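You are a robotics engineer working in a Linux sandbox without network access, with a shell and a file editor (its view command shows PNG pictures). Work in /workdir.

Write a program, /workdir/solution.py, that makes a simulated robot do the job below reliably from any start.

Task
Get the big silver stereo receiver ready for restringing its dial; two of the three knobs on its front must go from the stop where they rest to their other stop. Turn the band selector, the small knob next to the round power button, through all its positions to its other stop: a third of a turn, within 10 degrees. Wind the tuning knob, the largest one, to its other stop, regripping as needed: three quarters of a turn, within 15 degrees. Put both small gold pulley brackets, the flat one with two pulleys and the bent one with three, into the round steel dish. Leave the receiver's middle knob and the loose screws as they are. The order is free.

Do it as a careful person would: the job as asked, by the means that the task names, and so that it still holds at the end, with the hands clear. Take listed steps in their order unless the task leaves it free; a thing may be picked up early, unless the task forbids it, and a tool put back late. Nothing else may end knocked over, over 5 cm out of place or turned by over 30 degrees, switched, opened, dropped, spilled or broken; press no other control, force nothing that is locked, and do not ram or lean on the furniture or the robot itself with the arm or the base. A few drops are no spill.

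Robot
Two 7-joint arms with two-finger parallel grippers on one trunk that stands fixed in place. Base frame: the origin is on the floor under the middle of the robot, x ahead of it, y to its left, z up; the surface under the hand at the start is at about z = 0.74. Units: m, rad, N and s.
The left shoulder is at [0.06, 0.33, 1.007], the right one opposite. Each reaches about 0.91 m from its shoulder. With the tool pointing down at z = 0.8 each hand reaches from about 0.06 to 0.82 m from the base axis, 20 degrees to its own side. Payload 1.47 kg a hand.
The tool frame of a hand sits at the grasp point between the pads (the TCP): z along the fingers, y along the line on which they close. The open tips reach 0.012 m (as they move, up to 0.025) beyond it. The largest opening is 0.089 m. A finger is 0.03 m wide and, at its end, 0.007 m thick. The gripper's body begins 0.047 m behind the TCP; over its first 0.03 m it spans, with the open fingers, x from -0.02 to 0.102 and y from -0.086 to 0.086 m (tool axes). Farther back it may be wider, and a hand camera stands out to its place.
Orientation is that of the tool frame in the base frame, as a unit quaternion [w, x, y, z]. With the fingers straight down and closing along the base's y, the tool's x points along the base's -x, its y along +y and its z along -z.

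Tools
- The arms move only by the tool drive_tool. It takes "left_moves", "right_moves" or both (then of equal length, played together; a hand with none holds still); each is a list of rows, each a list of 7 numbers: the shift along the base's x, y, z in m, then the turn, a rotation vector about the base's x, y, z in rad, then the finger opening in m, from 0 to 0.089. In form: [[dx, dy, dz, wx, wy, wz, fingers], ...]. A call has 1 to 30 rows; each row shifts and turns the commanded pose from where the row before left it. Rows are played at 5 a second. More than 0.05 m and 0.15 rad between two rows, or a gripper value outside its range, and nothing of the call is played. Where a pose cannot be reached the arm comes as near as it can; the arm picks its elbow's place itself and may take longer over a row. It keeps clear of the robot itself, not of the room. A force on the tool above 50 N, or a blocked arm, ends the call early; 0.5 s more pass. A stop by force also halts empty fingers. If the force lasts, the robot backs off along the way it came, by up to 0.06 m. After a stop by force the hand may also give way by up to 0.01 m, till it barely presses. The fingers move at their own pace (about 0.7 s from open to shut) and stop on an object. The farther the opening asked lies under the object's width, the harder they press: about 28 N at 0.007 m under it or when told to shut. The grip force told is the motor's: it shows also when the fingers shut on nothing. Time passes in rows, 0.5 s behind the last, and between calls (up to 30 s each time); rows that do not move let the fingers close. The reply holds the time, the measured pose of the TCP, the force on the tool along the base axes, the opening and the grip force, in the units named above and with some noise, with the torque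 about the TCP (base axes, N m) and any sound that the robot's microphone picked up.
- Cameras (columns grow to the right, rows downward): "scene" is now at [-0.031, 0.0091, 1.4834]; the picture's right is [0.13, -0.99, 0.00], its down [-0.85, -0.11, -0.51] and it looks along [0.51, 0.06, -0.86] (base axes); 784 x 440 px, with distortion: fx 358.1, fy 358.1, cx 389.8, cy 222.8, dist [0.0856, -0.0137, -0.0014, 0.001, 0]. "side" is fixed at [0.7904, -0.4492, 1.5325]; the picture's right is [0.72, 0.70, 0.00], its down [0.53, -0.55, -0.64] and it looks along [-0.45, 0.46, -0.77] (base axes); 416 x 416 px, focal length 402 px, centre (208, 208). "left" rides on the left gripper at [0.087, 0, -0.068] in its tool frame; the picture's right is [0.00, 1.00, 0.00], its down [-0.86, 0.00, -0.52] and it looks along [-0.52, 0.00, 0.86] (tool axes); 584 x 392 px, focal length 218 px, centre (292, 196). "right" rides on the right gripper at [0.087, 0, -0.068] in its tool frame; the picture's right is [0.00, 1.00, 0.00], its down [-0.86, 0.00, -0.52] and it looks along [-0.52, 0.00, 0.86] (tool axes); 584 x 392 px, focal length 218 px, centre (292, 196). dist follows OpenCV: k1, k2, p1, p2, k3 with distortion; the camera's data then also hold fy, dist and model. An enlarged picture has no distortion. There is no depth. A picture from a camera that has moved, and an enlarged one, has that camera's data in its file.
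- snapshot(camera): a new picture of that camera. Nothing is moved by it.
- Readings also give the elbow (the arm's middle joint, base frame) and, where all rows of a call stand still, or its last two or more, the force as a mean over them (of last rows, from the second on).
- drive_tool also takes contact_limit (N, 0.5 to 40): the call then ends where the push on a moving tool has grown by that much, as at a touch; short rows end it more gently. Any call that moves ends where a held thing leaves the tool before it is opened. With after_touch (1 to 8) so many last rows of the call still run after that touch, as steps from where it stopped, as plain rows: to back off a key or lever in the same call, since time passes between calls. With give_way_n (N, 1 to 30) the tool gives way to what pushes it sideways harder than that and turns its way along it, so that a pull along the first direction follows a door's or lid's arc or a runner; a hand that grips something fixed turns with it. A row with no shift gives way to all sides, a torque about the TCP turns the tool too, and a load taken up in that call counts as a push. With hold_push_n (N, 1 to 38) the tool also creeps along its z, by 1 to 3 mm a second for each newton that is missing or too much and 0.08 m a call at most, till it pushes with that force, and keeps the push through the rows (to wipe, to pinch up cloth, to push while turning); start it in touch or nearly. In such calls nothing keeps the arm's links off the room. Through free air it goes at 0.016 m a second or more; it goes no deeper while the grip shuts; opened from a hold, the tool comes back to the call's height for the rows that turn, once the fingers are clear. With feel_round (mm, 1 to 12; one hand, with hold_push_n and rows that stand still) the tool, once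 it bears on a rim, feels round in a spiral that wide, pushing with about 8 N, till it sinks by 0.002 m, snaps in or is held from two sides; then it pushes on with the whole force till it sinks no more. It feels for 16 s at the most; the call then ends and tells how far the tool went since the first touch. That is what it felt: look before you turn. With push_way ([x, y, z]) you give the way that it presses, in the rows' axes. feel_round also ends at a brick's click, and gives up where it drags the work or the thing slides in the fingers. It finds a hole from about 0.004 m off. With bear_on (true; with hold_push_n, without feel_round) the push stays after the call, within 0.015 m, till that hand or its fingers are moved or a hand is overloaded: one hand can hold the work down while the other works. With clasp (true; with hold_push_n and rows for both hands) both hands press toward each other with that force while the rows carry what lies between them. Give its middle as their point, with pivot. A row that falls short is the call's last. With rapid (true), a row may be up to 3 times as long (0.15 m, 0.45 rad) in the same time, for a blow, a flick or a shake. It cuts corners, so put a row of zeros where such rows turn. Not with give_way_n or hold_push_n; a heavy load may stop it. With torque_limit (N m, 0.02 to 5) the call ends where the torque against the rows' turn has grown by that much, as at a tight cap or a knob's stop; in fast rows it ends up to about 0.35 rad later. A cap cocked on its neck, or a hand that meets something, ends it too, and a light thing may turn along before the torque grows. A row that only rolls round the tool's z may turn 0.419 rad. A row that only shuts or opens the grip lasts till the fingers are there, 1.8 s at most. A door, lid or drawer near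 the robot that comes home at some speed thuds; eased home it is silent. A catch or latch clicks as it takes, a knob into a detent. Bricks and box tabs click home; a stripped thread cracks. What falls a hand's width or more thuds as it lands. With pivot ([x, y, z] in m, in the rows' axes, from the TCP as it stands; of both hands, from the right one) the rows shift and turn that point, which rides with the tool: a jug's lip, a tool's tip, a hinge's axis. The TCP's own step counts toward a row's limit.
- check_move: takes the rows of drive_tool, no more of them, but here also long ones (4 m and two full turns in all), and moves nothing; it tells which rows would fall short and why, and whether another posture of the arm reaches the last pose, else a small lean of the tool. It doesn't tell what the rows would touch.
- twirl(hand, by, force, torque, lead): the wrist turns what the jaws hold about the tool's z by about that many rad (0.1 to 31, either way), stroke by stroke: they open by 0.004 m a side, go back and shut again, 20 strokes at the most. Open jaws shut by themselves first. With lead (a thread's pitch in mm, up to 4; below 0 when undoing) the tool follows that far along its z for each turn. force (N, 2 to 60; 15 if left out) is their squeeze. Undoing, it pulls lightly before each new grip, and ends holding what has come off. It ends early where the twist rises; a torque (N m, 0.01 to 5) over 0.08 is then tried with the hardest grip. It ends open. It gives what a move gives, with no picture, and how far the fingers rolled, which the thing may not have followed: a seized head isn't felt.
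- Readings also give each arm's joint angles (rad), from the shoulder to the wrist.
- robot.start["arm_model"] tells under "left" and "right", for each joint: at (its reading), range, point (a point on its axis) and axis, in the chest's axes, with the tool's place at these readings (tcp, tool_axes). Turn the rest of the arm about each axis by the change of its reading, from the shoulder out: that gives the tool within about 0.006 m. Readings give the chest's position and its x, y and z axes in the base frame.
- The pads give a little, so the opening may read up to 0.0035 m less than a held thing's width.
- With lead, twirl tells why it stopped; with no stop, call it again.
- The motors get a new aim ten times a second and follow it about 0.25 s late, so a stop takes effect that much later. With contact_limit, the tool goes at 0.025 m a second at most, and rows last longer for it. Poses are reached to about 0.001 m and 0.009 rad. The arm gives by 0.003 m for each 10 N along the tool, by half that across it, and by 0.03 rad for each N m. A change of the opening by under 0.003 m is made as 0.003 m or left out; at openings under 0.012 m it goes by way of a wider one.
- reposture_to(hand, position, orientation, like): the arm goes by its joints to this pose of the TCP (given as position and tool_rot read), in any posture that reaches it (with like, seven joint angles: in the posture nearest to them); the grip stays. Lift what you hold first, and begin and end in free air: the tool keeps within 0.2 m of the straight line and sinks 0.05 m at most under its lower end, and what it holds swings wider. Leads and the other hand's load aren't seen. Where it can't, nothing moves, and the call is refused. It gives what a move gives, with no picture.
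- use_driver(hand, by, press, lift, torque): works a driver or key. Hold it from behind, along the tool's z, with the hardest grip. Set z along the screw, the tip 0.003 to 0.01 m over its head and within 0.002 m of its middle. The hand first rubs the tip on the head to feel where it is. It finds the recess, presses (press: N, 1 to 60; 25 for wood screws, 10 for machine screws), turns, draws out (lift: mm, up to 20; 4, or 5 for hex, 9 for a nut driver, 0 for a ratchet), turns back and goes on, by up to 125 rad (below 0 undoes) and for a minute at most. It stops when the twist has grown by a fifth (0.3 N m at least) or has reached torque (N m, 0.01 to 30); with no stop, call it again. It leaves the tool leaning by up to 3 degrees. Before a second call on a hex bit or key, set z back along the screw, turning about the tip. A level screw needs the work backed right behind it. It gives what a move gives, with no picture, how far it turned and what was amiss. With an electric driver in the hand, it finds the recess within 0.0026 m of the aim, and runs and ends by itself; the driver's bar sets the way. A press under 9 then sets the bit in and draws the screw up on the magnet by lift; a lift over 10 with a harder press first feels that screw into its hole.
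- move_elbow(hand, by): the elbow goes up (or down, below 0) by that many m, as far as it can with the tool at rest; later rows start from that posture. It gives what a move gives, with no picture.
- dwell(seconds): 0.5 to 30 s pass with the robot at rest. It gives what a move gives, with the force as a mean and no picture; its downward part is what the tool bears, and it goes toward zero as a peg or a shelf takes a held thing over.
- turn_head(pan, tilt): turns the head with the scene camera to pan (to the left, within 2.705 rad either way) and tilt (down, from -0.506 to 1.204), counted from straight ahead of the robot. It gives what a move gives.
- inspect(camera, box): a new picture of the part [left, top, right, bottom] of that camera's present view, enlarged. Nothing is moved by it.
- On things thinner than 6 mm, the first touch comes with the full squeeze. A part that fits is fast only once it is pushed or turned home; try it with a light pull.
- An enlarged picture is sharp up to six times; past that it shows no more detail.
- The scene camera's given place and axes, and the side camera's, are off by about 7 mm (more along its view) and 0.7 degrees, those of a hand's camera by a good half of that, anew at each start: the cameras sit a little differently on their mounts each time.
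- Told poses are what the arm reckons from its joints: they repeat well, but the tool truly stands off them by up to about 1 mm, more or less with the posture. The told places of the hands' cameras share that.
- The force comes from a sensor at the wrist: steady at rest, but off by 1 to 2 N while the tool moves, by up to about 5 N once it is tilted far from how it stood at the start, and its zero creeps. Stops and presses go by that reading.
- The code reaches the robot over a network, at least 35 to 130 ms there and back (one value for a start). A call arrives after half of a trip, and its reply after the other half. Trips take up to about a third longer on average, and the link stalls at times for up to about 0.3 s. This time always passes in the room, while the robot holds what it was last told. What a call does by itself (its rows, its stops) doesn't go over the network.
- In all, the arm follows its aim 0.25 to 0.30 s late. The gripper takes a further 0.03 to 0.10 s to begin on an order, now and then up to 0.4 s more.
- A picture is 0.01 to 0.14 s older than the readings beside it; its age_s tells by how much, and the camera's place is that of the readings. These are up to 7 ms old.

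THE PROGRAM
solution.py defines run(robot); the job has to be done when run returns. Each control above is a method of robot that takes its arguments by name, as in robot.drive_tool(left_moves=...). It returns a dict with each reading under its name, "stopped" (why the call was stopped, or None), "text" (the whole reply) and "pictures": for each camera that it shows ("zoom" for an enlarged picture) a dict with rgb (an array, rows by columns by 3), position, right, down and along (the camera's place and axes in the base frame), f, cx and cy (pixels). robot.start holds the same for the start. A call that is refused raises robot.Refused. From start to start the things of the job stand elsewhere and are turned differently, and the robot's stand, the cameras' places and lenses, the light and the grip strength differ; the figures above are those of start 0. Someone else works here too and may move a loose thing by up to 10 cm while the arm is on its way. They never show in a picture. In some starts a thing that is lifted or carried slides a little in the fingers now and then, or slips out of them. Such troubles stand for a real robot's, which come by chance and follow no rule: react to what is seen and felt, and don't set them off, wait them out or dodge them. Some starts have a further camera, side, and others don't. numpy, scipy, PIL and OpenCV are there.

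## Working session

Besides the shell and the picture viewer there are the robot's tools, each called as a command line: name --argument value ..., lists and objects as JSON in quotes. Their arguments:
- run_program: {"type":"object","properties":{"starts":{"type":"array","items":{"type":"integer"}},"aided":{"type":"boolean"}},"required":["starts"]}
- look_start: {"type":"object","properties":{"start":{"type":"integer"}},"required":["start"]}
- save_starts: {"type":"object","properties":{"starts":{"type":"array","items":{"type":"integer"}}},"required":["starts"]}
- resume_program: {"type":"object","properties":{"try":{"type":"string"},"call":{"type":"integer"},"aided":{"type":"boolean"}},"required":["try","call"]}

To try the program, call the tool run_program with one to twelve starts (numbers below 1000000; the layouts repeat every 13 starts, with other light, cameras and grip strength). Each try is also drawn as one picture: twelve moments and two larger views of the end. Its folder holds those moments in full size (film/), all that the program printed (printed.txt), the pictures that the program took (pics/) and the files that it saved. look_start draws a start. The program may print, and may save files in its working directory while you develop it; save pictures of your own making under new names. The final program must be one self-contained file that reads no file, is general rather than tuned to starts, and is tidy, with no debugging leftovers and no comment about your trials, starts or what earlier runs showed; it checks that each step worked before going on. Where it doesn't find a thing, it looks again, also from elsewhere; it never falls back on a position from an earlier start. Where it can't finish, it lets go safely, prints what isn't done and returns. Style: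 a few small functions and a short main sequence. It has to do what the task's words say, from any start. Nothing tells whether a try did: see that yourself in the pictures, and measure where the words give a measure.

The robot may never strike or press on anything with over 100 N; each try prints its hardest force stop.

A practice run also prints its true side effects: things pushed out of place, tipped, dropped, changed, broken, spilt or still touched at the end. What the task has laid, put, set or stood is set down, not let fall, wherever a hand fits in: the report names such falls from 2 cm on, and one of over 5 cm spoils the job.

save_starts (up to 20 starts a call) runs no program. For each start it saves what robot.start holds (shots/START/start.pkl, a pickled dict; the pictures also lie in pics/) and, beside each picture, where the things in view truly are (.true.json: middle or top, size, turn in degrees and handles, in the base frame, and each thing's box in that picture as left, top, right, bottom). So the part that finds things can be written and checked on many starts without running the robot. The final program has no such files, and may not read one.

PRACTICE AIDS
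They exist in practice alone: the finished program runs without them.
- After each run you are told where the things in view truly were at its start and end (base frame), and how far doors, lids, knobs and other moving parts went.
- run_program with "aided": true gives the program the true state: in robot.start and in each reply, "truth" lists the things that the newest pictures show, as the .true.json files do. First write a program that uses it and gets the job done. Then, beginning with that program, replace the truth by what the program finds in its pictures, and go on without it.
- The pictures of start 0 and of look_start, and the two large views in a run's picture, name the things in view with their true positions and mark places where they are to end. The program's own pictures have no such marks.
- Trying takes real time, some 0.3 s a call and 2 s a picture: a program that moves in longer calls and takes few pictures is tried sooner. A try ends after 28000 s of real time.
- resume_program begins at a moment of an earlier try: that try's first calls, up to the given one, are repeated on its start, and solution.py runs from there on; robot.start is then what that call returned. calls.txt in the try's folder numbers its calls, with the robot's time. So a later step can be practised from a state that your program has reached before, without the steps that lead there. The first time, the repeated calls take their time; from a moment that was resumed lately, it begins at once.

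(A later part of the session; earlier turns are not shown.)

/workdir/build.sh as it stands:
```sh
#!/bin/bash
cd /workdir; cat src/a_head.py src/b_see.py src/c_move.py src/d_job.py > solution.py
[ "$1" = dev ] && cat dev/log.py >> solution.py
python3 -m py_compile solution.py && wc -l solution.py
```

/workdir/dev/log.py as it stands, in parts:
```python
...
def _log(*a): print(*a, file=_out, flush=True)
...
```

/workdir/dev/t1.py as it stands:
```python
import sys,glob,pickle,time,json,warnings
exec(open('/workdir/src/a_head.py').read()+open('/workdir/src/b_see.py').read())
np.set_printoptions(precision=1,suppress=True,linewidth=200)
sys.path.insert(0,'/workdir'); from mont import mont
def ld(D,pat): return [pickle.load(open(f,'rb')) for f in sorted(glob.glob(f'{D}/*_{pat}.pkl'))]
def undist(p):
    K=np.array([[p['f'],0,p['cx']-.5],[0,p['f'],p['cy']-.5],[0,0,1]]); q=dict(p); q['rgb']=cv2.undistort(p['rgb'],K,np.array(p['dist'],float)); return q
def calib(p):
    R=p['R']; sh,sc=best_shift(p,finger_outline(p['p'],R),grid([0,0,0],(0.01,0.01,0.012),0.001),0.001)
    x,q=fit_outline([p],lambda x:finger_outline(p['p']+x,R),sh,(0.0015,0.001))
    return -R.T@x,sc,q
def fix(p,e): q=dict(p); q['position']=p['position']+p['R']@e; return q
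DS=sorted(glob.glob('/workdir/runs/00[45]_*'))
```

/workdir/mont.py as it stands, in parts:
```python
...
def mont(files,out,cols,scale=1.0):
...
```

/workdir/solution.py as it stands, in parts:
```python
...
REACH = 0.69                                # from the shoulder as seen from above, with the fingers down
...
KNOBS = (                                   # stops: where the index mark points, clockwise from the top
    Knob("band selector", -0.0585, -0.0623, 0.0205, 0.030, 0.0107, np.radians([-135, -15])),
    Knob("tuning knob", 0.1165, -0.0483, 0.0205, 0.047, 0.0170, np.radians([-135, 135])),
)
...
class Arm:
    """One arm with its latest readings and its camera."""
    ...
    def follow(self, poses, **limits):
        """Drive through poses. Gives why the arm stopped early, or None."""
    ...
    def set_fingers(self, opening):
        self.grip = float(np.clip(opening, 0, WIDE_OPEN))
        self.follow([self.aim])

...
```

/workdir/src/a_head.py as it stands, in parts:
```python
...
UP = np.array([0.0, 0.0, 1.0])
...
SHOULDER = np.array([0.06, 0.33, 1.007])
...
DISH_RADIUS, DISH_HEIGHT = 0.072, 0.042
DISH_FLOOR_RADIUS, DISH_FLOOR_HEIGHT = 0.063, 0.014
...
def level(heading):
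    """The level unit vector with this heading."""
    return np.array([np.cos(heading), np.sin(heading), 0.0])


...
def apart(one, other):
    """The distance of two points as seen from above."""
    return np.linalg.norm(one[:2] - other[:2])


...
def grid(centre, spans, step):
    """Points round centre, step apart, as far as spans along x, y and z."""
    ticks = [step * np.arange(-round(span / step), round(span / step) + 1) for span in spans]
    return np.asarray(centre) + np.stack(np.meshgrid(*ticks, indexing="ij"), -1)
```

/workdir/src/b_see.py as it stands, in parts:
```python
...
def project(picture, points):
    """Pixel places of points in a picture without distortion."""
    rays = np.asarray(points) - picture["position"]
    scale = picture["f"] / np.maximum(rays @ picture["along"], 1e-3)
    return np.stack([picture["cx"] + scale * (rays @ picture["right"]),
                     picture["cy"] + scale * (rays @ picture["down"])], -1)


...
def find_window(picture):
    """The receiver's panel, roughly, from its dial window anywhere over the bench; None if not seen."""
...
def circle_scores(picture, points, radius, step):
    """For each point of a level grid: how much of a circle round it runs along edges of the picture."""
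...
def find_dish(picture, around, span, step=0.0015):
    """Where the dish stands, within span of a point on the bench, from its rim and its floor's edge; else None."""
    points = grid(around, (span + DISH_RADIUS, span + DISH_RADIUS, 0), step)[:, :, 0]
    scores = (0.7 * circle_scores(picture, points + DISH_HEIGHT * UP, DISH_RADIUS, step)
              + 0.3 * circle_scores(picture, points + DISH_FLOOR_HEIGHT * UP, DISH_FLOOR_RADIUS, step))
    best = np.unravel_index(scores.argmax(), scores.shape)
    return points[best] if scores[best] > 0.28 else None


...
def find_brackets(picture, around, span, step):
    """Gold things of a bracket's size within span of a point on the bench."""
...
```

run_program --starts '[201,202,203,204,205,206,207,208]' --aided true

```text
start 201: the program ran to its end; ended at 40 s after 48 calls; force stops 0; side effects: none; picture: runs/012_start201/film.png
truly, at the start (base frame, m): receiver band knob middle [0.688, 0.246, 0.79], turned to 0.0 degrees (shut 0.0, open 120.0); receiver tuning knob middle [0.753, 0.083, 0.804], turned to 0.0 degrees (shut 0.0, open 270.0); three pulley bracket middle [0.541, -0.218, 0.753], turned -166.0 degrees; steel parts dish middle [0.352, 0.246, 0.761], turned 64.0 degrees; two pulley bracket middle [0.571, 0.037, 0.746], turned -136.0 degrees; cross screwdriver middle [0.555, 0.26, 0.755], turned -82.0 degrees; receiver power button middle [0.652, 0.355, 0.79], slid to -0.0 (shut 0.0, open 0.002); dial cord pulley middle [0.542, -0.209, 0.756], turned to -0.0 degrees (shut 0.0, open 360.0); pliers middle [0.622, 0.303, 0.748], turned 105.0 degrees; snapped dial cord middle [0.597, -0.146, 0.751]; receiver volume knob middle [0.718, 0.171, 0.79], turned to 0.0 degrees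 (shut 0.0, open 270.0); parts scale tare button middle [0.364, 0.545, 0.759], slid to -0.0 (shut 0.0, open 0.002); dial pointer carriage middle [0.588, -0.021, 0.747], turned -86.0 degrees
truly, at the end (base frame, m): receiver band knob middle [0.688, 0.246, 0.79], turned to 0.0 degrees (shut 0.0, open 120.0); receiver tuning knob middle [0.753, 0.083, 0.804], turned to 0.0 degrees (shut 0.0, open 270.0); three pulley bracket middle [0.541, -0.218, 0.753], turned -166.0 degrees; steel parts dish middle [0.352, 0.246, 0.761], turned 64.0 degrees; two pulley bracket middle [0.571, 0.037, 0.746], turned -136.0 degrees; parts scale tare button middle [0.364, 0.545, 0.759], slid to -0.0 (shut 0.0, open 0.002); parts scale middle [0.45, 0.6, 0.749], turned -90.0 degrees; sorting tray middle [0.578, -0.435, 0.75], turned -90.0 degrees; cross screwdriver middle [0.555, 0.26, 0.755], turned -82.0 degrees
truly, parts that move: receiver band knob turns from 0 (shut) to 120 (open) degrees: 0 at the start, 0 to 0 on the way, 0 at the end; receiver tuning knob turns from 0 (shut) to 270 (open) degrees: 0 at the start, 0 to 0 on the way, 0 at the end; receiver power button slides from 0 (shut) to 2 (open) mm: -0 at the start, -0 to -0 on the way, -0 at the end; dial cord pulley turns from 0 (shut) to 360 (open) degrees: -0 at the start, -0 to -0 on the way, -0 at the end; receiver volume knob turns from 0 (shut) to 270 (open) degrees: 0 at the start, 0 to 0 on the way, 0 at the end; parts scale tare button slides from 0 (shut) to 2 (open) mm: -0 at the start, -0 to -0 on the way, -0 at the end; dial cord pulley turns from 0 (shut) to 360 (open) degrees: -0 at the start, -0 to -0 on the way, -0 at the end; dial cord pulley turns from 0 (shut) to 360 (open) degrees: -0 at the start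, -0 to -0 on the way, -0 at the end

start 202: the program ran to its end; ended at 42 s after 48 calls; force stops 0; side effects: none; picture: runs/012_start202/film.png
truly, at the start (base frame, m): receiver band knob middle [0.688, 0.196, 0.79], turned to 0.0 degrees (shut 0.0, open 120.0); receiver tuning knob middle [0.753, 0.033, 0.804], turned to 0.0 degrees (shut 0.0, open 270.0); three pulley bracket middle [0.614, -0.315, 0.753], turned 121.0 degrees; steel parts dish middle [0.341, -0.055, 0.761], turned -60.0 degrees; two pulley bracket middle [0.584, 0.048, 0.746], turned -162.0 degrees; parts scale tare button middle [0.364, 0.495, 0.759], slid to -0.0 (shut 0.0, open 0.002); parts scale middle [0.45, 0.55, 0.749], turned -90.0 degrees; dial pointer carriage middle [0.588, -0.071, 0.747], turned -86.0 degrees; snapped dial cord middle [0.597, -0.196, 0.751]
truly, at the end (base frame, m): receiver band knob middle [0.688, 0.196, 0.79], turned to 0.0 degrees (shut 0.0, open 120.0); receiver tuning knob middle [0.753, 0.033, 0.804], turned to 0.0 degrees (shut 0.0, open 270.0); three pulley bracket middle [0.614, -0.315, 0.753], turned 121.0 degrees; steel parts dish middle [0.341, -0.055, 0.761], turned -60.0 degrees; two pulley bracket middle [0.584, 0.048, 0.746], turned -162.0 degrees; parts scale tare button middle [0.364, 0.495, 0.759], slid to -0.0 (shut 0.0, open 0.002); parts scale middle [0.45, 0.55, 0.749], turned -90.0 degrees; sorting tray middle [0.578, -0.485, 0.75], turned -90.0 degrees
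truly, parts that move: receiver band knob turns from 0 (shut) to 120 (open) degrees: 0 at the start, 0 to 0 on the way, 0 at the end; receiver tuning knob turns from 0 (shut) to 270 (open) degrees: 0 at the start, 0 to 0 on the way, 0 at the end; parts scale tare button slides from 0 (shut) to 2 (open) mm: -0 at the start, -0 to -0 on the way, -0 at the end; receiver power button slides from 0 (shut) to 2 (open) mm: -0 at the start, -0 to -0 on the way, -0 at the end; dial cord pulley turns from 0 (shut) to 360 (open) degrees: -0 at the start, -0 to -0 on the way, -0 at the end; dial cord pulley turns from 0 (shut) to 360 (open) degrees: -0 at the start, -0 to -0 on the way, -0 at the end; dial cord pulley turns from 0 (shut) to 360 (open) degrees: -0 at the start, -0 to -0 on the way, -0 at the end; receiver volume knob turns from 0 (shut) to 270 (open) degrees: 0 at the start, 0 to 0 on the way, 0 at the end

start 203: the program ran to its end; ended at 40 s after 48 calls; force stops 0; side effects: none; picture: runs/012_start203/film.png
truly, at the start (base frame, m): receiver band knob middle [0.638, 0.246, 0.79], turned to 0.0 degrees (shut 0.0, open 120.0); receiver tuning knob middle [0.703, 0.083, 0.804], turned to 0.0 degrees (shut 0.0, open 270.0); three pulley bracket middle [0.656, -0.163, 0.753], turned -52.0 degrees; steel parts dish middle [0.337, 0.046, 0.761], turned 52.0 degrees; two pulley bracket middle [0.476, 0.09, 0.746], turned 0.0 degrees; snapped dial cord middle [0.547, -0.146, 0.751]; dial pointer carriage middle [0.538, -0.021, 0.747], turned -86.0 degrees; dial cord pulley middle [0.648, -0.166, 0.756], turned to -0.0 degrees (shut 0.0, open 360.0); dial cord pulley middle [0.465, 0.081, 0.749], turned to -0.0 degrees (shut 0.0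, open 360.0); dial cord pulley middle [0.486, 0.11, 0.749], turned to -0.0 degrees (shut 0.0, open 360.0); cross screwdriver middle [0.505, 0.26, 0.755], turned -82.0 degrees; receiver power button middle [0.602, 0.355, 0.79], slid to -0.0 (shut 0.0, open 0.002); pliers middle [0.572, 0.303, 0.748], turned 105.0 degrees; zip bag middle [0.714, -0.292, 0.742], its own corners [[0.637, -0.372, 0.744], [0.798, -0.364, 0.745], [0.79, -0.214, 0.743], [0.63, -0.223, 0.745]], 100% lying open; sorting tray middle [0.528, -0.435, 0.75], turned -90.0 degrees; receiver volume knob middle [0.668, 0.171, 0.79], turned to 0.0 degrees (shut 0.0, open 270.0)
truly, at the end (base frame, m): receiver band knob middle [0.638, 0.246, 0.79], turned to 0.0 degrees (shut 0.0, open 120.0); receiver tuning knob middle [0.703, 0.083, 0.804], turned to 0.0 degrees (shut 0.0, open 270.0); three pulley bracket middle [0.656, -0.163, 0.753], turned -52.0 degrees; steel parts dish middle [0.337, 0.046, 0.761], turned 52.0 degrees; two pulley bracket middle [0.476, 0.09, 0.746], turned 0.0 degrees; parts scale tare button middle [0.314, 0.545, 0.759], slid to -0.0 (shut 0.0, open 0.002); parts scale middle [0.4, 0.6, 0.749], turned -90.0 degrees; sorting tray middle [0.528, -0.435, 0.75], turned -90.0 degrees; cross screwdriver middle [0.505, 0.26, 0.755], turned -82.0 degrees; receiver power button middle [0.602, 0.355, 0.79], slid to -0.0 (shut 0.0, open 0.002); pulled tuning knob middle [0.53, -0.7, 0.749], turned -90.0 degrees; pliers middle [0.572, 0.303, 0.748], turned 105.0 degrees
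truly, parts that move: receiver band knob turns from 0 (shut) to 120 (open) degrees: 0 at the start, 0 to 0 on the way, 0 at the end; receiver tuning knob turns from 0 (shut) to 270 (open) degrees: 0 at the start, 0 to 0 on the way, 0 at the end; dial cord pulley turns from 0 (shut) to 360 (open) degrees: -0 at the start, -0 to -0 on the way, -0 at the end; dial cord pulley turns from 0 (shut) to 360 (open) degrees: -0 at the start, -0 to -0 on the way, -0 at the end; dial cord pulley turns from 0 (shut) to 360 (open) degrees: -0 at the start, -0 to -0 on the way, -0 at the end; receiver power button slides from 0 (shut) to 2 (open) mm: -0 at the start, -0 to -0 on the way, -0 at the end; receiver volume knob turns from 0 (shut) to 270 (open) degrees: 0 at the start, 0 to 0 on the way, 0 at the end; parts scale tare button slides from 0 (shut) to 2 (open) mm: -0 at the start, -0 to -0 on the way, -0 at the end

start 204: the program ran to its end; ended at 39 s after 48 calls; force stops 0; side effects: none; picture: runs/012_start204/film.png
truly, at the start (base frame, m): receiver band knob middle [0.638, 0.246, 0.79], turned to 0.0 degrees (shut 0.0, open 120.0); receiver tuning knob middle [0.703, 0.083, 0.804], turned to 0.0 degrees (shut 0.0, open 270.0); three pulley bracket middle [0.495, -0.262, 0.753], turned -178.0 degrees; steel parts dish middle [0.353, -0.103, 0.761], turned -137.0 degrees; two pulley bracket middle [0.504, 0.035, 0.746], turned -61.0 degrees; cross screwdriver middle [0.505, 0.26, 0.755], turned -82.0 degrees; dial cord pulley middle [0.491, 0.041, 0.749], turned to -0.0 degrees (shut 0.0, open 360.0); dial cord pulley middle [0.527, 0.037, 0.749], turned to -0.0 degrees (shut 0.0, open 360.0); receiver volume knob middle [0.668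, 0.171, 0.79], turned to 0.0 degrees (shut 0.0, open 270.0); dial cord pulley middle [0.498, -0.254, 0.756], turned to -0.0 degrees (shut 0.0, open 360.0); receiver power button middle [0.602, 0.355, 0.79], slid to -0.0 (shut 0.0, open 0.002); pliers middle [0.572, 0.303, 0.748], turned 105.0 degrees; snapped dial cord middle [0.547, -0.146, 0.751]; dial pointer carriage middle [0.538, -0.021, 0.747], turned -86.0 degrees; snapped dial cord middle [0.6, -0.148, 0.748]; stereo receiver middle [0.781, 0.26, 0.812], turned -68.0 degrees
truly, at the end (base frame, m): receiver band knob middle [0.638, 0.246, 0.79], turned to 0.0 degrees (shut 0.0, open 120.0); receiver tuning knob middle [0.703, 0.083, 0.804], turned to 0.0 degrees (shut 0.0, open 270.0); three pulley bracket middle [0.495, -0.262, 0.753], turned -178.0 degrees; steel parts dish middle [0.353, -0.103, 0.761], turned -137.0 degrees; two pulley bracket middle [0.504, 0.035, 0.746], turned -61.0 degrees; parts scale tare button middle [0.314, 0.545, 0.759], slid to -0.0 (shut 0.0, open 0.002); parts scale middle [0.4, 0.6, 0.749], turned -90.0 degrees; sorting tray middle [0.528, -0.435, 0.75], turned -90.0 degrees; cross screwdriver middle [0.505, 0.26, 0.755], turned -82.0 degrees; dial cord pulley middle [0.498, -0.254, 0.756], turned to -0.0 degrees (shut 0.0, open 360.0); receiver power button middle [0.602, 0.355, 0.79], slid to -0.0 (shut 0.0, open 0.002); dial cord pulley middle [0.517, -0.263, 0.744], turned to 0.0 degrees (shut 0.0, open 360.0); pulled tuning knob middle [0.53, -0.7, 0.749], turned -90.0 degrees; pliers middle [0.572, 0.303, 0.748], turned 105.0 degrees
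truly, parts that move: receiver band knob turns from 0 (shut) to 120 (open) degrees: 0 at the start, 0 to 0 on the way, 0 at the end; receiver tuning knob turns from 0 (shut) to 270 (open) degrees: 0 at the start, 0 to 0 on the way, 0 at the end; dial cord pulley turns from 0 (shut) to 360 (open) degrees: -0 at the start, -0 to -0 on the way, -0 at the end; dial cord pulley turns from 0 (shut) to 360 (open) degrees: -0 at the start, -0 to -0 on the way, -0 at the end; receiver volume knob turns from 0 (shut) to 270 (open) degrees: 0 at the start, 0 to 0 on the way, 0 at the end; dial cord pulley turns from 0 (shut) to 360 (open) degrees: -0 at the start, -0 to -0 on the way, -0 at the end; receiver power button slides from 0 (shut) to 2 (open) mm: -0 at the start, -0 to -0 on the way, -0 at the end; parts scale tare button slides from 0 (shut) to 2 (open) mm: -0 at the start, -0 to -0 on the way, -0 at the end

start 205: the program ran to its end; ended at 39 s after 48 calls; force stops 0; side effects: none; picture: runs/012_start205/film.png
truly, at the start (base frame, m): receiver band knob middle [0.638, 0.246, 0.79], turned to 0.0 degrees (shut 0.0, open 120.0); receiver tuning knob middle [0.703, 0.083, 0.804], turned to 0.0 degrees (shut 0.0, open 270.0); three pulley bracket middle [0.541, -0.209, 0.753], turned -92.0 degrees; steel parts dish middle [0.351, 0.05, 0.761], turned 19.0 degrees; two pulley bracket middle [0.492, 0.042, 0.746], turned -149.0 degrees; receiver power button middle [0.602, 0.355, 0.79], slid to -0.0 (shut 0.0, open 0.002); cross screwdriver middle [0.505, 0.26, 0.755], turned -82.0 degrees; pliers middle [0.572, 0.303, 0.748], turned 105.0 degrees; receiver volume knob middle [0.668, 0.171, 0.79], turned to 0.0 degrees (shut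 0.0, open 270.0); parts scale tare button middle [0.314, 0.545, 0.759], slid to -0.0 (shut 0.0, open 0.002); stereo receiver middle [0.781, 0.26, 0.812], turned -68.0 degrees; dial cord pulley middle [0.497, 0.056, 0.749], turned to -0.0 degrees (shut 0.0, open 360.0); parts scale middle [0.4, 0.6, 0.749], turned -90.0 degrees; dial cord pulley middle [0.533, -0.206, 0.756], turned to -0.0 degrees (shut 0.0, open 360.0); snapped dial cord middle [0.547, -0.146, 0.751]; dial cord pulley middle [0.494, 0.02, 0.749], turned to -0.0 degrees (shut 0.0, open 360.0)
truly, at the end (base frame, m): receiver band knob middle [0.638, 0.246, 0.79], turned to 0.0 degrees (shut 0.0, open 120.0); receiver tuning knob middle [0.703, 0.083, 0.804], turned to 0.0 degrees (shut 0.0, open 270.0); three pulley bracket middle [0.541, -0.209, 0.753], turned -92.0 degrees; steel parts dish middle [0.351, 0.05, 0.761], turned 19.0 degrees; two pulley bracket middle [0.492, 0.042, 0.746], turned -149.0 degrees; parts scale tare button middle [0.314, 0.545, 0.759], slid to -0.0 (shut 0.0, open 0.002); parts scale middle [0.4, 0.6, 0.749], turned -90.0 degrees; sorting tray middle [0.528, -0.435, 0.75], turned -90.0 degrees; cross screwdriver middle [0.505, 0.26, 0.755], turned -82.0 degrees; receiver power button middle [0.602, 0.355, 0.79], slid to -0.0 (shut 0.0, open 0.002); pulled tuning knob middle [0.53, -0.7, 0.749], turned -90.0 degrees; pliers middle [0.572, 0.303, 0.748], turned 105.0 degrees
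truly, parts that move: receiver band knob turns from 0 (shut) to 120 (open) degrees: 0 at the start, 0 to 0 on the way, 0 at the end; receiver tuning knob turns from 0 (shut) to 270 (open) degrees: 0 at the start, 0 to 0 on the way, 0 at the end; receiver power button slides from 0 (shut) to 2 (open) mm: -0 at the start, -0 to -0 on the way, -0 at the end; receiver volume knob turns from 0 (shut) to 270 (open) degrees: 0 at the start, 0 to 0 on the way, 0 at the end; parts scale tare button slides from 0 (shut) to 2 (open) mm: -0 at the start, -0 to -0 on the way, -0 at the end; dial cord pulley turns from 0 (shut) to 360 (open) degrees: -0 at the start, -0 to -0 on the way, -0 at the end; dial cord pulley turns from 0 (shut) to 360 (open) degrees: -0 at the start, -0 to -0 on the way, -0 at the end; dial cord pulley turns from 0 (shut) to 360 (open) degrees: -0 at the start, -0 to -0 on the way, -0 at the end

start 206: the program ran to its end; ended at 39 s after 48 calls; force stops 0; side effects: none; picture: runs/012_start206/film.png
truly, at the start (base frame, m): receiver band knob middle [0.638, 0.246, 0.79], turned to 0.0 degrees (shut 0.0, open 120.0); receiver tuning knob middle [0.703, 0.083, 0.804], turned to 0.0 degrees (shut 0.0, open 270.0); three pulley bracket middle [0.527, -0.244, 0.753], turned 112.0 degrees; steel parts dish middle [0.358, 0.003, 0.761], turned -162.0 degrees; two pulley bracket middle [0.497, 0.035, 0.746], turned 37.0 degrees; cross screwdriver middle [0.505, 0.26, 0.755], turned -82.0 degrees; receiver power button middle [0.602, 0.355, 0.79], slid to -0.0 (shut 0.0, open 0.002); snapped dial cord middle [0.547, -0.146, 0.751]; dial cord pulley middle [0.493, 0.021, 0.749], turned to -0.0 degrees (shut 0.0, open 360.0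); pliers middle [0.572, 0.303, 0.748], turned 105.0 degrees; dial cord pulley middle [0.536, -0.244, 0.756], turned to -0.0 degrees (shut 0.0, open 360.0); dial pointer carriage middle [0.538, -0.021, 0.747], turned -86.0 degrees; dial cord pulley middle [0.492, 0.057, 0.749], turned to -0.0 degrees (shut 0.0, open 360.0); receiver volume knob middle [0.668, 0.171, 0.79], turned to 0.0 degrees (shut 0.0, open 270.0); parts scale tare button middle [0.314, 0.545, 0.759], slid to -0.0 (shut 0.0, open 0.002)
truly, at the end (base frame, m): receiver band knob middle [0.638, 0.246, 0.79], turned to 0.0 degrees (shut 0.0, open 120.0); receiver tuning knob middle [0.703, 0.083, 0.804], turned to 0.0 degrees (shut 0.0, open 270.0); three pulley bracket middle [0.527, -0.244, 0.753], turned 112.0 degrees; steel parts dish middle [0.358, 0.003, 0.761], turned -162.0 degrees; two pulley bracket middle [0.497, 0.035, 0.746], turned 37.0 degrees; parts scale tare button middle [0.314, 0.545, 0.759], slid to -0.0 (shut 0.0, open 0.002); parts scale middle [0.4, 0.6, 0.749], turned -90.0 degrees; sorting tray middle [0.528, -0.435, 0.75], turned -90.0 degrees; cross screwdriver middle [0.505, 0.26, 0.755], turned -82.0 degrees; receiver power button middle [0.602, 0.355, 0.79], slid to -0.0 (shut 0.0, open 0.002); pulled tuning knob middle [0.53, -0.7, 0.749], turned -90.0 degrees; dial cord pulley middle [0.534, -0.265, 0.744], turned to 0.0 degrees (shut 0.0, open 360.0); dial cord pulley middle [0.536, -0.244, 0.756], turned to -0.0 degrees (shut 0.0, open 360.0); pliers middle [0.572, 0.303, 0.748], turned 105.0 degrees
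truly, parts that move: receiver band knob turns from 0 (shut) to 120 (open) degrees: 0 at the start, 0 to 0 on the way, 0 at the end; receiver tuning knob turns from 0 (shut) to 270 (open) degrees: 0 at the start, 0 to 0 on the way, 0 at the end; receiver power button slides from 0 (shut) to 2 (open) mm: -0 at the start, -0 to -0 on the way, -0 at the end; dial cord pulley turns from 0 (shut) to 360 (open) degrees: -0 at the start, -0 to -0 on the way, -0 at the end; dial cord pulley turns from 0 (shut) to 360 (open) degrees: -0 at the start, -0 to -0 on the way, -0 at the end; dial cord pulley turns from 0 (shut) to 360 (open) degrees: -0 at the start, -0 to -0 on the way, -0 at the end; receiver volume knob turns from 0 (shut) to 270 (open) degrees: 0 at the start, 0 to 0 on the way, 0 at the end; parts scale tare button slides from 0 (shut) to 2 (open) mm: -0 at the start, -0 to -0 on the way, -0 at the end

start 207: the program ran to its end; ended at 38 s after 48 calls; force stops 0; side effects: none; picture: runs/012_start207/film.png
truly, at the start (base frame, m): receiver band knob middle [0.638, 0.246, 0.79], turned to 0.0 degrees (shut 0.0, open 120.0); receiver tuning knob middle [0.703, 0.083, 0.804], turned to 0.0 degrees (shut 0.0, open 270.0); three pulley bracket middle [0.533, -0.268, 0.753], turned -11.0 degrees; steel parts dish middle [0.336, -0.048, 0.761], turned 34.0 degrees; two pulley bracket middle [0.502, 0.101, 0.746], turned 22.0 degrees; snapped dial cord middle [0.547, -0.146, 0.751]; dial cord pulley middle [0.528, -0.276, 0.756], turned to -0.0 degrees (shut 0.0, open 360.0); dial pointer carriage middle [0.538, -0.021, 0.747], turned -86.0 degrees; cross screwdriver middle [0.505, 0.26, 0.755], turned -82.0 degrees; dial cord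 pulley middle [0.495, 0.089, 0.749], turned to -0.0 degrees (shut 0.0, open 360.0); dial cord pulley middle [0.503, 0.124, 0.749], turned to -0.0 degrees (shut 0.0, open 360.0); receiver power button middle [0.602, 0.355, 0.79], slid to -0.0 (shut 0.0, open 0.002); pliers middle [0.572, 0.303, 0.748], turned 105.0 degrees; sorting tray middle [0.528, -0.435, 0.75], turned -90.0 degrees; receiver volume knob middle [0.668, 0.171, 0.79], turned to 0.0 degrees (shut 0.0, open 270.0); zip bag middle [0.714, -0.292, 0.742], its own corners [[0.637, -0.372, 0.744], [0.798, -0.364, 0.745], [0.79, -0.214, 0.743], [0.63, -0.223, 0.745]], 100% lying open
truly, at the end (base frame, m): receiver band knob middle [0.638, 0.246, 0.79], turned to 0.0 degrees (shut 0.0, open 120.0); receiver tuning knob middle [0.703, 0.083, 0.804], turned to 0.0 degrees (shut 0.0, open 270.0); three pulley bracket middle [0.533, -0.268, 0.753], turned -11.0 degrees; steel parts dish middle [0.336, -0.048, 0.761], turned 34.0 degrees; two pulley bracket middle [0.502, 0.101, 0.746], turned 22.0 degrees; parts scale tare button middle [0.314, 0.545, 0.759], slid to -0.0 (shut 0.0, open 0.002); parts scale middle [0.4, 0.6, 0.749], turned -90.0 degrees; sorting tray middle [0.528, -0.435, 0.75], turned -90.0 degrees; cross screwdriver middle [0.505, 0.26, 0.755], turned -82.0 degrees; receiver power button middle [0.602, 0.355, 0.79], slid to -0.0 (shut 0.0, open 0.002); dial cord pulley middle [0.528, -0.276, 0.756], turned to -0.0 degrees (shut 0.0, open 360.0); dial cord pulley middle [0.512, -0.262, 0.744], turned to 0.0 degrees (shut 0.0, open 360.0); dial cord pulley middle [0.528, -0.266, 0.747], turned to -0.0 degrees (shut 0.0, open 360.0); pulled tuning knob middle [0.53, -0.7, 0.749], turned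 -90.0 degrees; pliers middle [0.572, 0.303, 0.748], turned 105.0 degrees
truly, parts that move: receiver band knob turns from 0 (shut) to 120 (open) degrees: 0 at the start, 0 to 0 on the way, 0 at the end; receiver tuning knob turns from 0 (shut) to 270 (open) degrees: 0 at the start, 0 to 0 on the way, 0 at the end; dial cord pulley turns from 0 (shut) to 360 (open) degrees: -0 at the start, -0 to -0 on the way, -0 at the end; dial cord pulley turns from 0 (shut) to 360 (open) degrees: -0 at the start, -0 to -0 on the way, -0 at the end; dial cord pulley turns from 0 (shut) to 360 (open) degrees: -0 at the start, -0 to -0 on the way, -0 at the end; receiver power button slides from 0 (shut) to 2 (open) mm: -0 at the start, -0 to -0 on the way, -0 at the end; receiver volume knob turns from 0 (shut) to 270 (open) degrees: 0 at the start, 0 to 0 on the way, 0 at the end; parts scale tare button slides from 0 (shut) to 2 (open) mm: -0 at the start, -0 to -0 on the way, -0 at the end

start 208: the program ran to its end; ended at 36 s after 48 calls; force stops 0; side effects: none; picture: runs/012_start208/film.png
truly, at the start (base frame, m): receiver band knob middle [0.638, 0.246, 0.79], turned to 0.0 degrees (shut 0.0, open 120.0); receiver tuning knob middle [0.703, 0.083, 0.804], turned to 0.0 degrees (shut 0.0, open 270.0); three pulley bracket middle [0.483, -0.294, 0.753], turned 1.0 degrees; steel parts dish middle [0.323, -0.138, 0.761], turned -7.0 degrees; two pulley bracket middle [0.501, 0.091, 0.746], turned -163.0 degrees; cross screwdriver middle [0.505, 0.26, 0.755], turned -82.0 degrees; receiver power button middle [0.602, 0.355, 0.79], slid to -0.0 (shut 0.0, open 0.002); pliers middle [0.572, 0.303, 0.748], turned 105.0 degrees; receiver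 volume knob middle [0.668, 0.171, 0.79], turned to 0.0 degrees (shut 0.0, open 270.0); snapped dial cord middle [0.547, -0.146, 0.751]; dial pointer carriage middle [0.538, -0.021, 0.747], turned -86.0 degrees; dial cord pulley middle [0.48, -0.303, 0.756], turned to -0.0 degrees (shut 0.0, open 360.0); stereo receiver middle [0.781, 0.26, 0.812], turned -68.0 degrees
truly, at the end (base frame, m): receiver band knob middle [0.638, 0.246, 0.79], turned to 0.0 degrees (shut 0.0, open 120.0); receiver tuning knob middle [0.703, 0.083, 0.804], turned to 0.0 degrees (shut 0.0, open 270.0); three pulley bracket middle [0.483, -0.294, 0.753], turned 1.0 degrees; steel parts dish middle [0.323, -0.138, 0.761], turned -7.0 degrees; two pulley bracket middle [0.501, 0.091, 0.746], turned -163.0 degrees; parts scale tare button middle [0.314, 0.545, 0.759], slid to -0.0 (shut 0.0, open 0.002); parts scale middle [0.4, 0.6, 0.749], turned -90.0 degrees; sorting tray middle [0.528, -0.435, 0.75], turned -90.0 degrees; dial cord pulley middle [0.48, -0.303, 0.756], turned to -0.0 degrees (shut 0.0, open 360.0); dial cord pulley middle [0.461, -0.293, 0.744], turned to 0.0 degrees (shut 0.0, open 360.0); dial cord pulley middle [0.477, -0.293, 0.747], turned to -0.0 degrees (shut 0.0, open 360.0); cross screwdriver middle [0.505, 0.26, 0.755], turned -82.0 degrees; receiver power button middle [0.602, 0.355, 0.79], slid to -0.0 (shut 0.0, open 0.002); pulled tuning knob middle [0.53, -0.7, 0.749], turned -90.0 degrees; pliers middle [0.572, 0.303, 0.748], turned 105.0 degrees
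truly, parts that move: receiver band knob turns from 0 (shut) to 120 (open) degrees: 0 at the start, 0 to 0 on the way, 0 at the end; receiver tuning knob turns from 0 (shut) to 270 (open) degrees: 0 at the start, 0 to 0 on the way, 0 at the end; receiver power button slides from 0 (shut) to 2 (open) mm: -0 at the start, -0 to -0 on the way, -0 at the end; receiver volume knob turns from 0 (shut) to 270 (open) degrees: 0 at the start, 0 to 0 on the way, 0 at the end; dial cord pulley turns from 0 (shut) to 360 (open) degrees: -0 at the start, -0 to -0 on the way, -0 at the end; parts scale tare button slides from 0 (shut) to 2 (open) mm: -0 at the start, -0 to -0 on the way, -0 at the end; dial cord pulley turns from 0 (shut) to 360 (open) degrees: -0 at the start, -0 to -0 on the way, -0 at the end; dial cord pulley turns from 0 (shut) to 360 (open) degrees: 0 at the start, 0 to 0 on the way, 0 at the end
```

```bash
cd /workdir; cat > dev/t10.py <<'E'
exec(open('/workdir/dev/t1.py').read())
warnings.simplefilter('ignore')
from multiprocessing import Pool
bench=np.array([0.5,0,0.74])
def one(D):
    T=pickle.load(open(D+'/truth.pk','rb')); C=[np.array(T[n+' pulley bracket']['centre']) for n in('two','three')]; dish=np.array(T['steel parts dish']['centre'])
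    out=[];fp=[];ds=[];ws=[]
    for k,p in enumerate(ld(D,'view')):
        s=''
        for b in find_brackets(p,bench,0.55,0.0012):
            d=[apart(b.centre,c) for c in C]
            if min(d)<0.03: s+='23'[int(np.argmin(d))]
            elif apart(abs(b.centre),SHOULDER)<0.73 and apart(b.centre,dish)>DISH_RADIUS: fp.append('v%d(%.2f,%.2f %.0fx%.0f)'%(k,*b.centre[:2],b.length*1e3,b.width*1e3))
        out.append(s or '-')
        d=find_dish(p,bench,0.55); ds.append('-' if d is None else '%.0f'%(1e3*apart(d,dish)))
        w=find_window(p); ws.append('-' if w is None else '%.0f'%(1e3*apart(w.centre,np.array(T['receiver band knob']['centre'])+[0.03,-0.05,0])))
    return '%s b: %s | dish: %s | win: %s | FP: %s'%(D[-3:],' '.join(out),' '.join(ds),' '.join(ws),' '.join(fp))
if __name__=='__main__':
    with Pool(4) as P:
        for r in P.map(one,sorted(glob.glob('/workdir/runs/012*'))): print(r)
E
nproc; time python3 dev/t10.py
```

```text
2
201 b: 23 23 2 2 2 2 23 - 3 3 2 | dish: 13 - 13 4 - - 2 - - - 2 | win: 16 - 16 - 4 - - - - - - | FP: 
202 b: 3 3 - 2 2 2 3 3 3 32 3 | dish: 5 4 11 - - - 2 5 - - 2 | win: 11 - 11 - - - - - - - - | FP: 
203 b: 32 32 32 2 2 32 32 3 3 32 32 | dish: 12 12 12 305 - - 3 - - - 3 | win: 18 - 18 - 15 - - - - - - | FP: 
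204 b: 23 23 2 2 - 2 23 3 3 23 23 | dish: 15 16 14 - - 450 1 2 - - 2 | win: 17 - 12 - - - - - - - - | FP: 
205 b: 32 32 2 2 - 2 32 3 3 32 3 | dish: 22 22 22 4 - - 3 - - - 2 | win: 29 - 28 - 14 - - - - - - | FP: 
206 b: 32 32 2 2 - 2 32 - 3 32 2 | dish: 3 1 2 - - - 2 - - 3 1 | win: 6 - 6 - - - - - - - - | FP: 
207 b: 32 32 2 2 2 2 32 3 3 32 - | dish: 5 5 7 - - - 3 2 - - 2 | win: 7 - 7 - 6 4 - - - - - | FP: 
208 b: 3 23 2 2 2 2 23 3 3 23 3 | dish: 11 13 - - - - 4 3 - - 2 | win: 12 - 10 - 14 12 - - - - - | FP: 
real	0m28.572s
user	0m52.623s
sys	0m3.744s
```

```bash
cd /workdir; cat > dev/t11.py <<'E'
exec(open('/workdir/dev/t1.py').read())
warnings.simplefilter('ignore')
bench=np.array([0.5,0,0.74]); ims=[]
for f in ('runs/012_start203/03_view.pkl','runs/012_start204/05_view.pkl'):
    p=pickle.load(open(f,'rb')); d=find_dish(p,bench,0.55); im=np.ascontiguousarray(p['rgb'][...,::-1]); print(d*1e3)
    for t in np.arange(0,6.28,0.2): cv2.circle(im,tuple(project(p,d+DISH_HEIGHT*UP+DISH_RADIUS*level(t)).astype(int)),2,(0,0,255),-1)
    ims.append(cv2.resize(im,(584,392)))
D='runs/005_start17'; e=calib(ld(D,'fingR')[-1])[0]; p=fix(ld(D,'thrhi')[0],e); im=np.ascontiguousarray(p['rgb'][...,::-1])
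for b in find_brackets(p,bench,0.55,0.0012):
    u,v=level(b.yaw),level(b.yaw+np.pi/2)
    q=project(p,[b.centre+0.009*UP+i*u*b.length/2+j*v*b.width/2 for i,j in((1,1),(1,-1),(-1,-1),(-1,1))])
    cv2.polylines(im,[q.astype(np.int32)],True,(0,0,255),1)
ims.append(cv2.resize(im,(584,392)))
mont(ims,'/workdir/v/a.png',2,1.0)
E
python3 dev/t11.py
```

```text
[501.5 303.  740. ]
[699.5 184.5 740. ]
```

View /workdir/v/a.png

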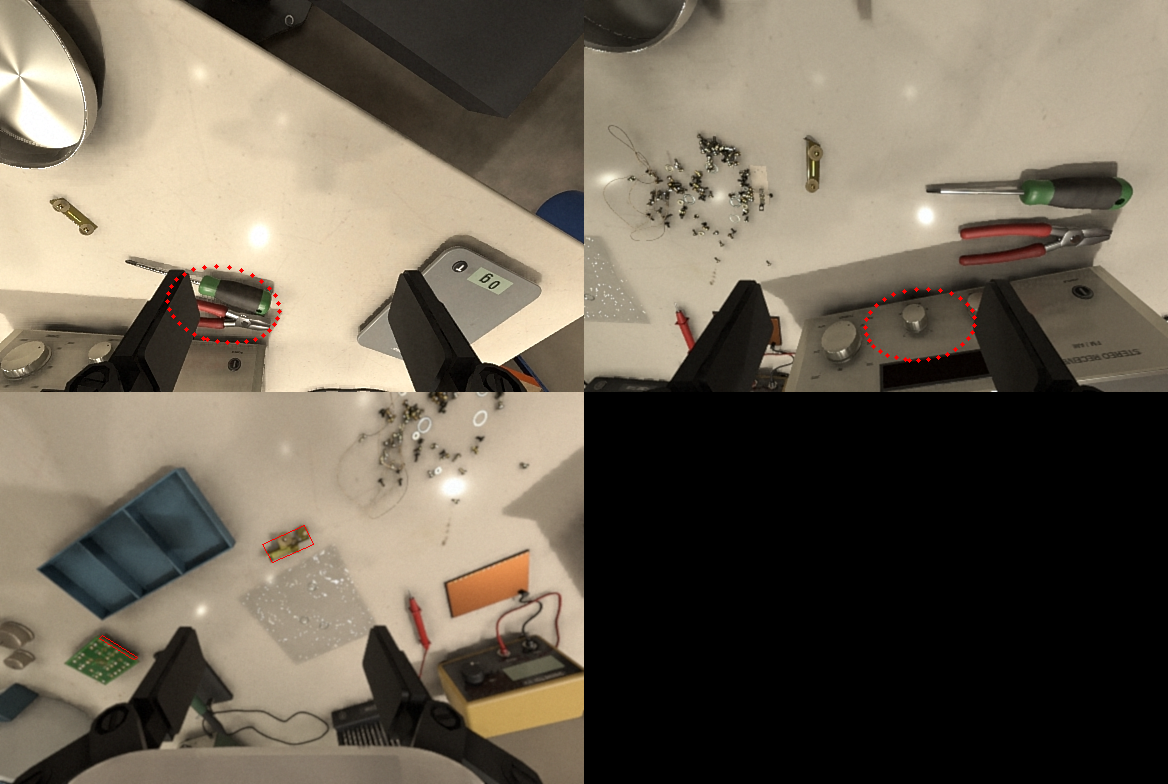

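```bash
cd /workdir; cat > dev/t12.py <<'E'
exec(open('/workdir/dev/t1.py').read())
warnings.simplefilter('ignore')
bench=np.array([0.5,0,0.74])
def sc(picture,around,span,step=0.0015):
    points = grid(around, (span + DISH_RADIUS, span + DISH_RADIUS, 0), step)[:, :, 0]
    scores = (0.7 * circle_scores(picture, points + DISH_HEIGHT * UP, DISH_RADIUS, step)
              + 0.3 * circle_scores(picture, points + DISH_FLOOR_HEIGHT * UP, DISH_FLOOR_RADIUS, step))
    best = np.unravel_index(scores.argmax(), scores.shape); return points[best],scores[best]
for D in sorted(glob.glob('/workdir/runs/012*')):
    dish=np.array(pickle.load(open(D+'/truth.pk','rb'))['steel parts dish']['centre'])
    print(D[-3:],*['%s%.2f'%('T' if apart(q,dish)<0.03 else ' ',s) for q,s in (sc(p,bench,0.55) for p in ld(D,'view'))])
for D in sorted(glob.glob('/workdir/runs/01[01]*')):
    print(D[-8:],*['%s%.2f'%('W' if a[2]>0.3 else '',sc(*a)[1]) for a in ld(D,'find_dish')])
E
python3 dev/t12.py
```

```text
201 T0.68  0.25 T0.67 T0.60 T0.24 T0.28 T0.64  0.23  0.21  0.22 T0.30
202 T0.65 T0.64 T0.53  0.22  0.19  0.23 T0.54 T0.30  0.21 T0.24 T0.63
203 T0.65 T0.60 T0.64  0.29  0.25  0.26 T0.63  0.22  0.19  0.20 T0.65
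204 T0.56 T0.59 T0.51  0.28  0.24  0.28 T0.54 T0.52  0.21 T0.26 T0.61
205 T0.73 T0.61 T0.71 T0.29  0.22  0.27 T0.64  0.23  0.21 T0.26 T0.64
206 T0.65 T0.66 T0.63  0.27  0.24 T0.27 T0.58  0.21  0.20 T0.29 T0.61
207 T0.59 T0.61 T0.48  0.26  0.25  0.24 T0.56 T0.32  0.18 T0.24 T0.63
208 T0.54 T0.54 T0.27  0.27  0.24  0.23 T0.42 T0.66  0.20  0.22 T0.61
0_start3 W0.71 0.43 0.43 0.57 W0.70 0.41 0.42 0.63
0_start5 W0.54 0.40 0.58 W0.53 0.46 0.45 0.58
0_start6 W0.73 0.46 0.44 0.59 W0.73 0.45 0.46 0.64
0_start7 W0.66 0.42 0.45 0.63 W0.67 0.43 0.42 0.63
0_start8 W0.69 0.46 0.46 0.60 W0.69 0.41 0.61
0_start9 W0.54 0.37 0.37 0.54 W0.54 0.49 0.59
start101 W0.69 0.48 0.48 0.63 W0.69 0.42 0.44 0.59
start102 W0.65 0.43 0.42 0.59 W0.65 0.39 0.41 0.62
start103 W0.59 0.42 0.41 0.59 W0.59 0.38 0.40 0.56
start104 W0.54 0.43 0.43 0.57 W0.54 0.40 0.38 0.57
start105 W0.69 0.46 0.52 0.69 W0.70 0.48 0.48 0.70
start106 W0.69 0.47 0.58 W0.70 0.41 0.60
```

```bash
cd /workdir; sed -i 's/scores\[best\] > 0.28/scores[best] > 0.33/' src/b_see.py
cat > dev/hook.py <<'E'

# ---- development hooks (not part of the final program)
_run = run
_LAY = {0:(0.323,-0.138),1:(0.292,-0.005),2:(0.364,0.122),6:(0.352,0.246),7:(0.341,-0.055),8:(0.337,0.046),9:(0.353,-0.103),10:(0.351,0.05),11:(0.358,0.003),12:(0.336,-0.048)}
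def run(robot):
    global KNOBS, REACH, close_up, find_dish, find_brackets
    T = {t['name']: t for t in robot.start['truth']}
    dish = np.array(T['steel parts dish']['centre'])
    lay = min(_LAY, key=lambda k: apart(np.array(_LAY[k]), dish)); mode = _MODES[lay]
    print('mode', mode); KNOBS = ()
    if mode[0] == 'drop':
        todo = list(mode[1]); _arrive = Arm.arrive; state = {'armed': True}
        def arrive(s, poses, **k):
            if s.grip > 0: state['armed'] = True
            if todo and state['armed'] and s.grip == 0 and s.holding and apart(poses[-1][0], s.position) > 0.06:
                what = todo.pop(0); state['armed'] = False
                if what is not None:
                    if what == 'rim': i = int(np.argmin([abs(apart(p[0], dish) - 0.072) for p in poses]))
                    elif what == 'in': i = len(poses) - 2
                    else: i = int(what * (len(poses) - 1))
                    s.follow(poses[:i + 1]); s.set_fingers(0.06); s.set_fingers(0); _log('DROP', what); poses = poses[i + 1:]
            return _arrive(s, poses, **k)
        Arm.arrive = arrive
    if mode[0] == 'shift':
        fd, fb = find_dish, find_brackets; n = [0, 0]
        def find_dish(p, a, span):
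            r = fd(p, a, span)
            return r + np.array(mode[1][(n.__setitem__(0, n[0] + 1) or n[0]) % 2] + (0,)) if r is not None and span > 0.3 and n[0] < 2 else r
        def find_brackets(p, a, span, step):
            r = fb(p, a, span, step)
            if span > 0.3 and n[1] < 2:
                n[1] += 1; r = [b._replace(centre=b.centre + np.array(mode[2][n[1] % 2] + (0,))) if apart(b.centre, dish) > 0.08 else b for b in r]
            return r
    if mode[0] == 'blind':
        cu = close_up
        def close_up(robot, camera, point, radius):
            p = cu(robot, camera, point, radius)
            return {**p, 'rgb': np.full_like(p['rgb'], 128)} if camera == 'scene' else p
    if mode[0] == 'reach': REACH = mode[1]
    _run(robot)
E
./build.sh dev; cat dev/hook.py >> solution.py; cat >> solution.py <<'E'
_MODES = {1:('drop',[0.0,None,0.4,None]), 2:('drop',['rim',None,'rim',None]), 6:('shift',[(0.07,-0.07),(-0.07,0.07)],[(0.07,0.07),(-0.07,-0.07)]), 7:('blind',), 9:('reach',0.49), 11:('drop',['in',0.3,None])}
E
python3 -m py_compile solution.py; python3 -c "print([(n,n%13) for n in (209,210,214,215,217,219)])"
```

```text
793 solution.py
[(209, 1), (210, 2), (214, 6), (215, 7), (217, 9), (219, 11)]
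```

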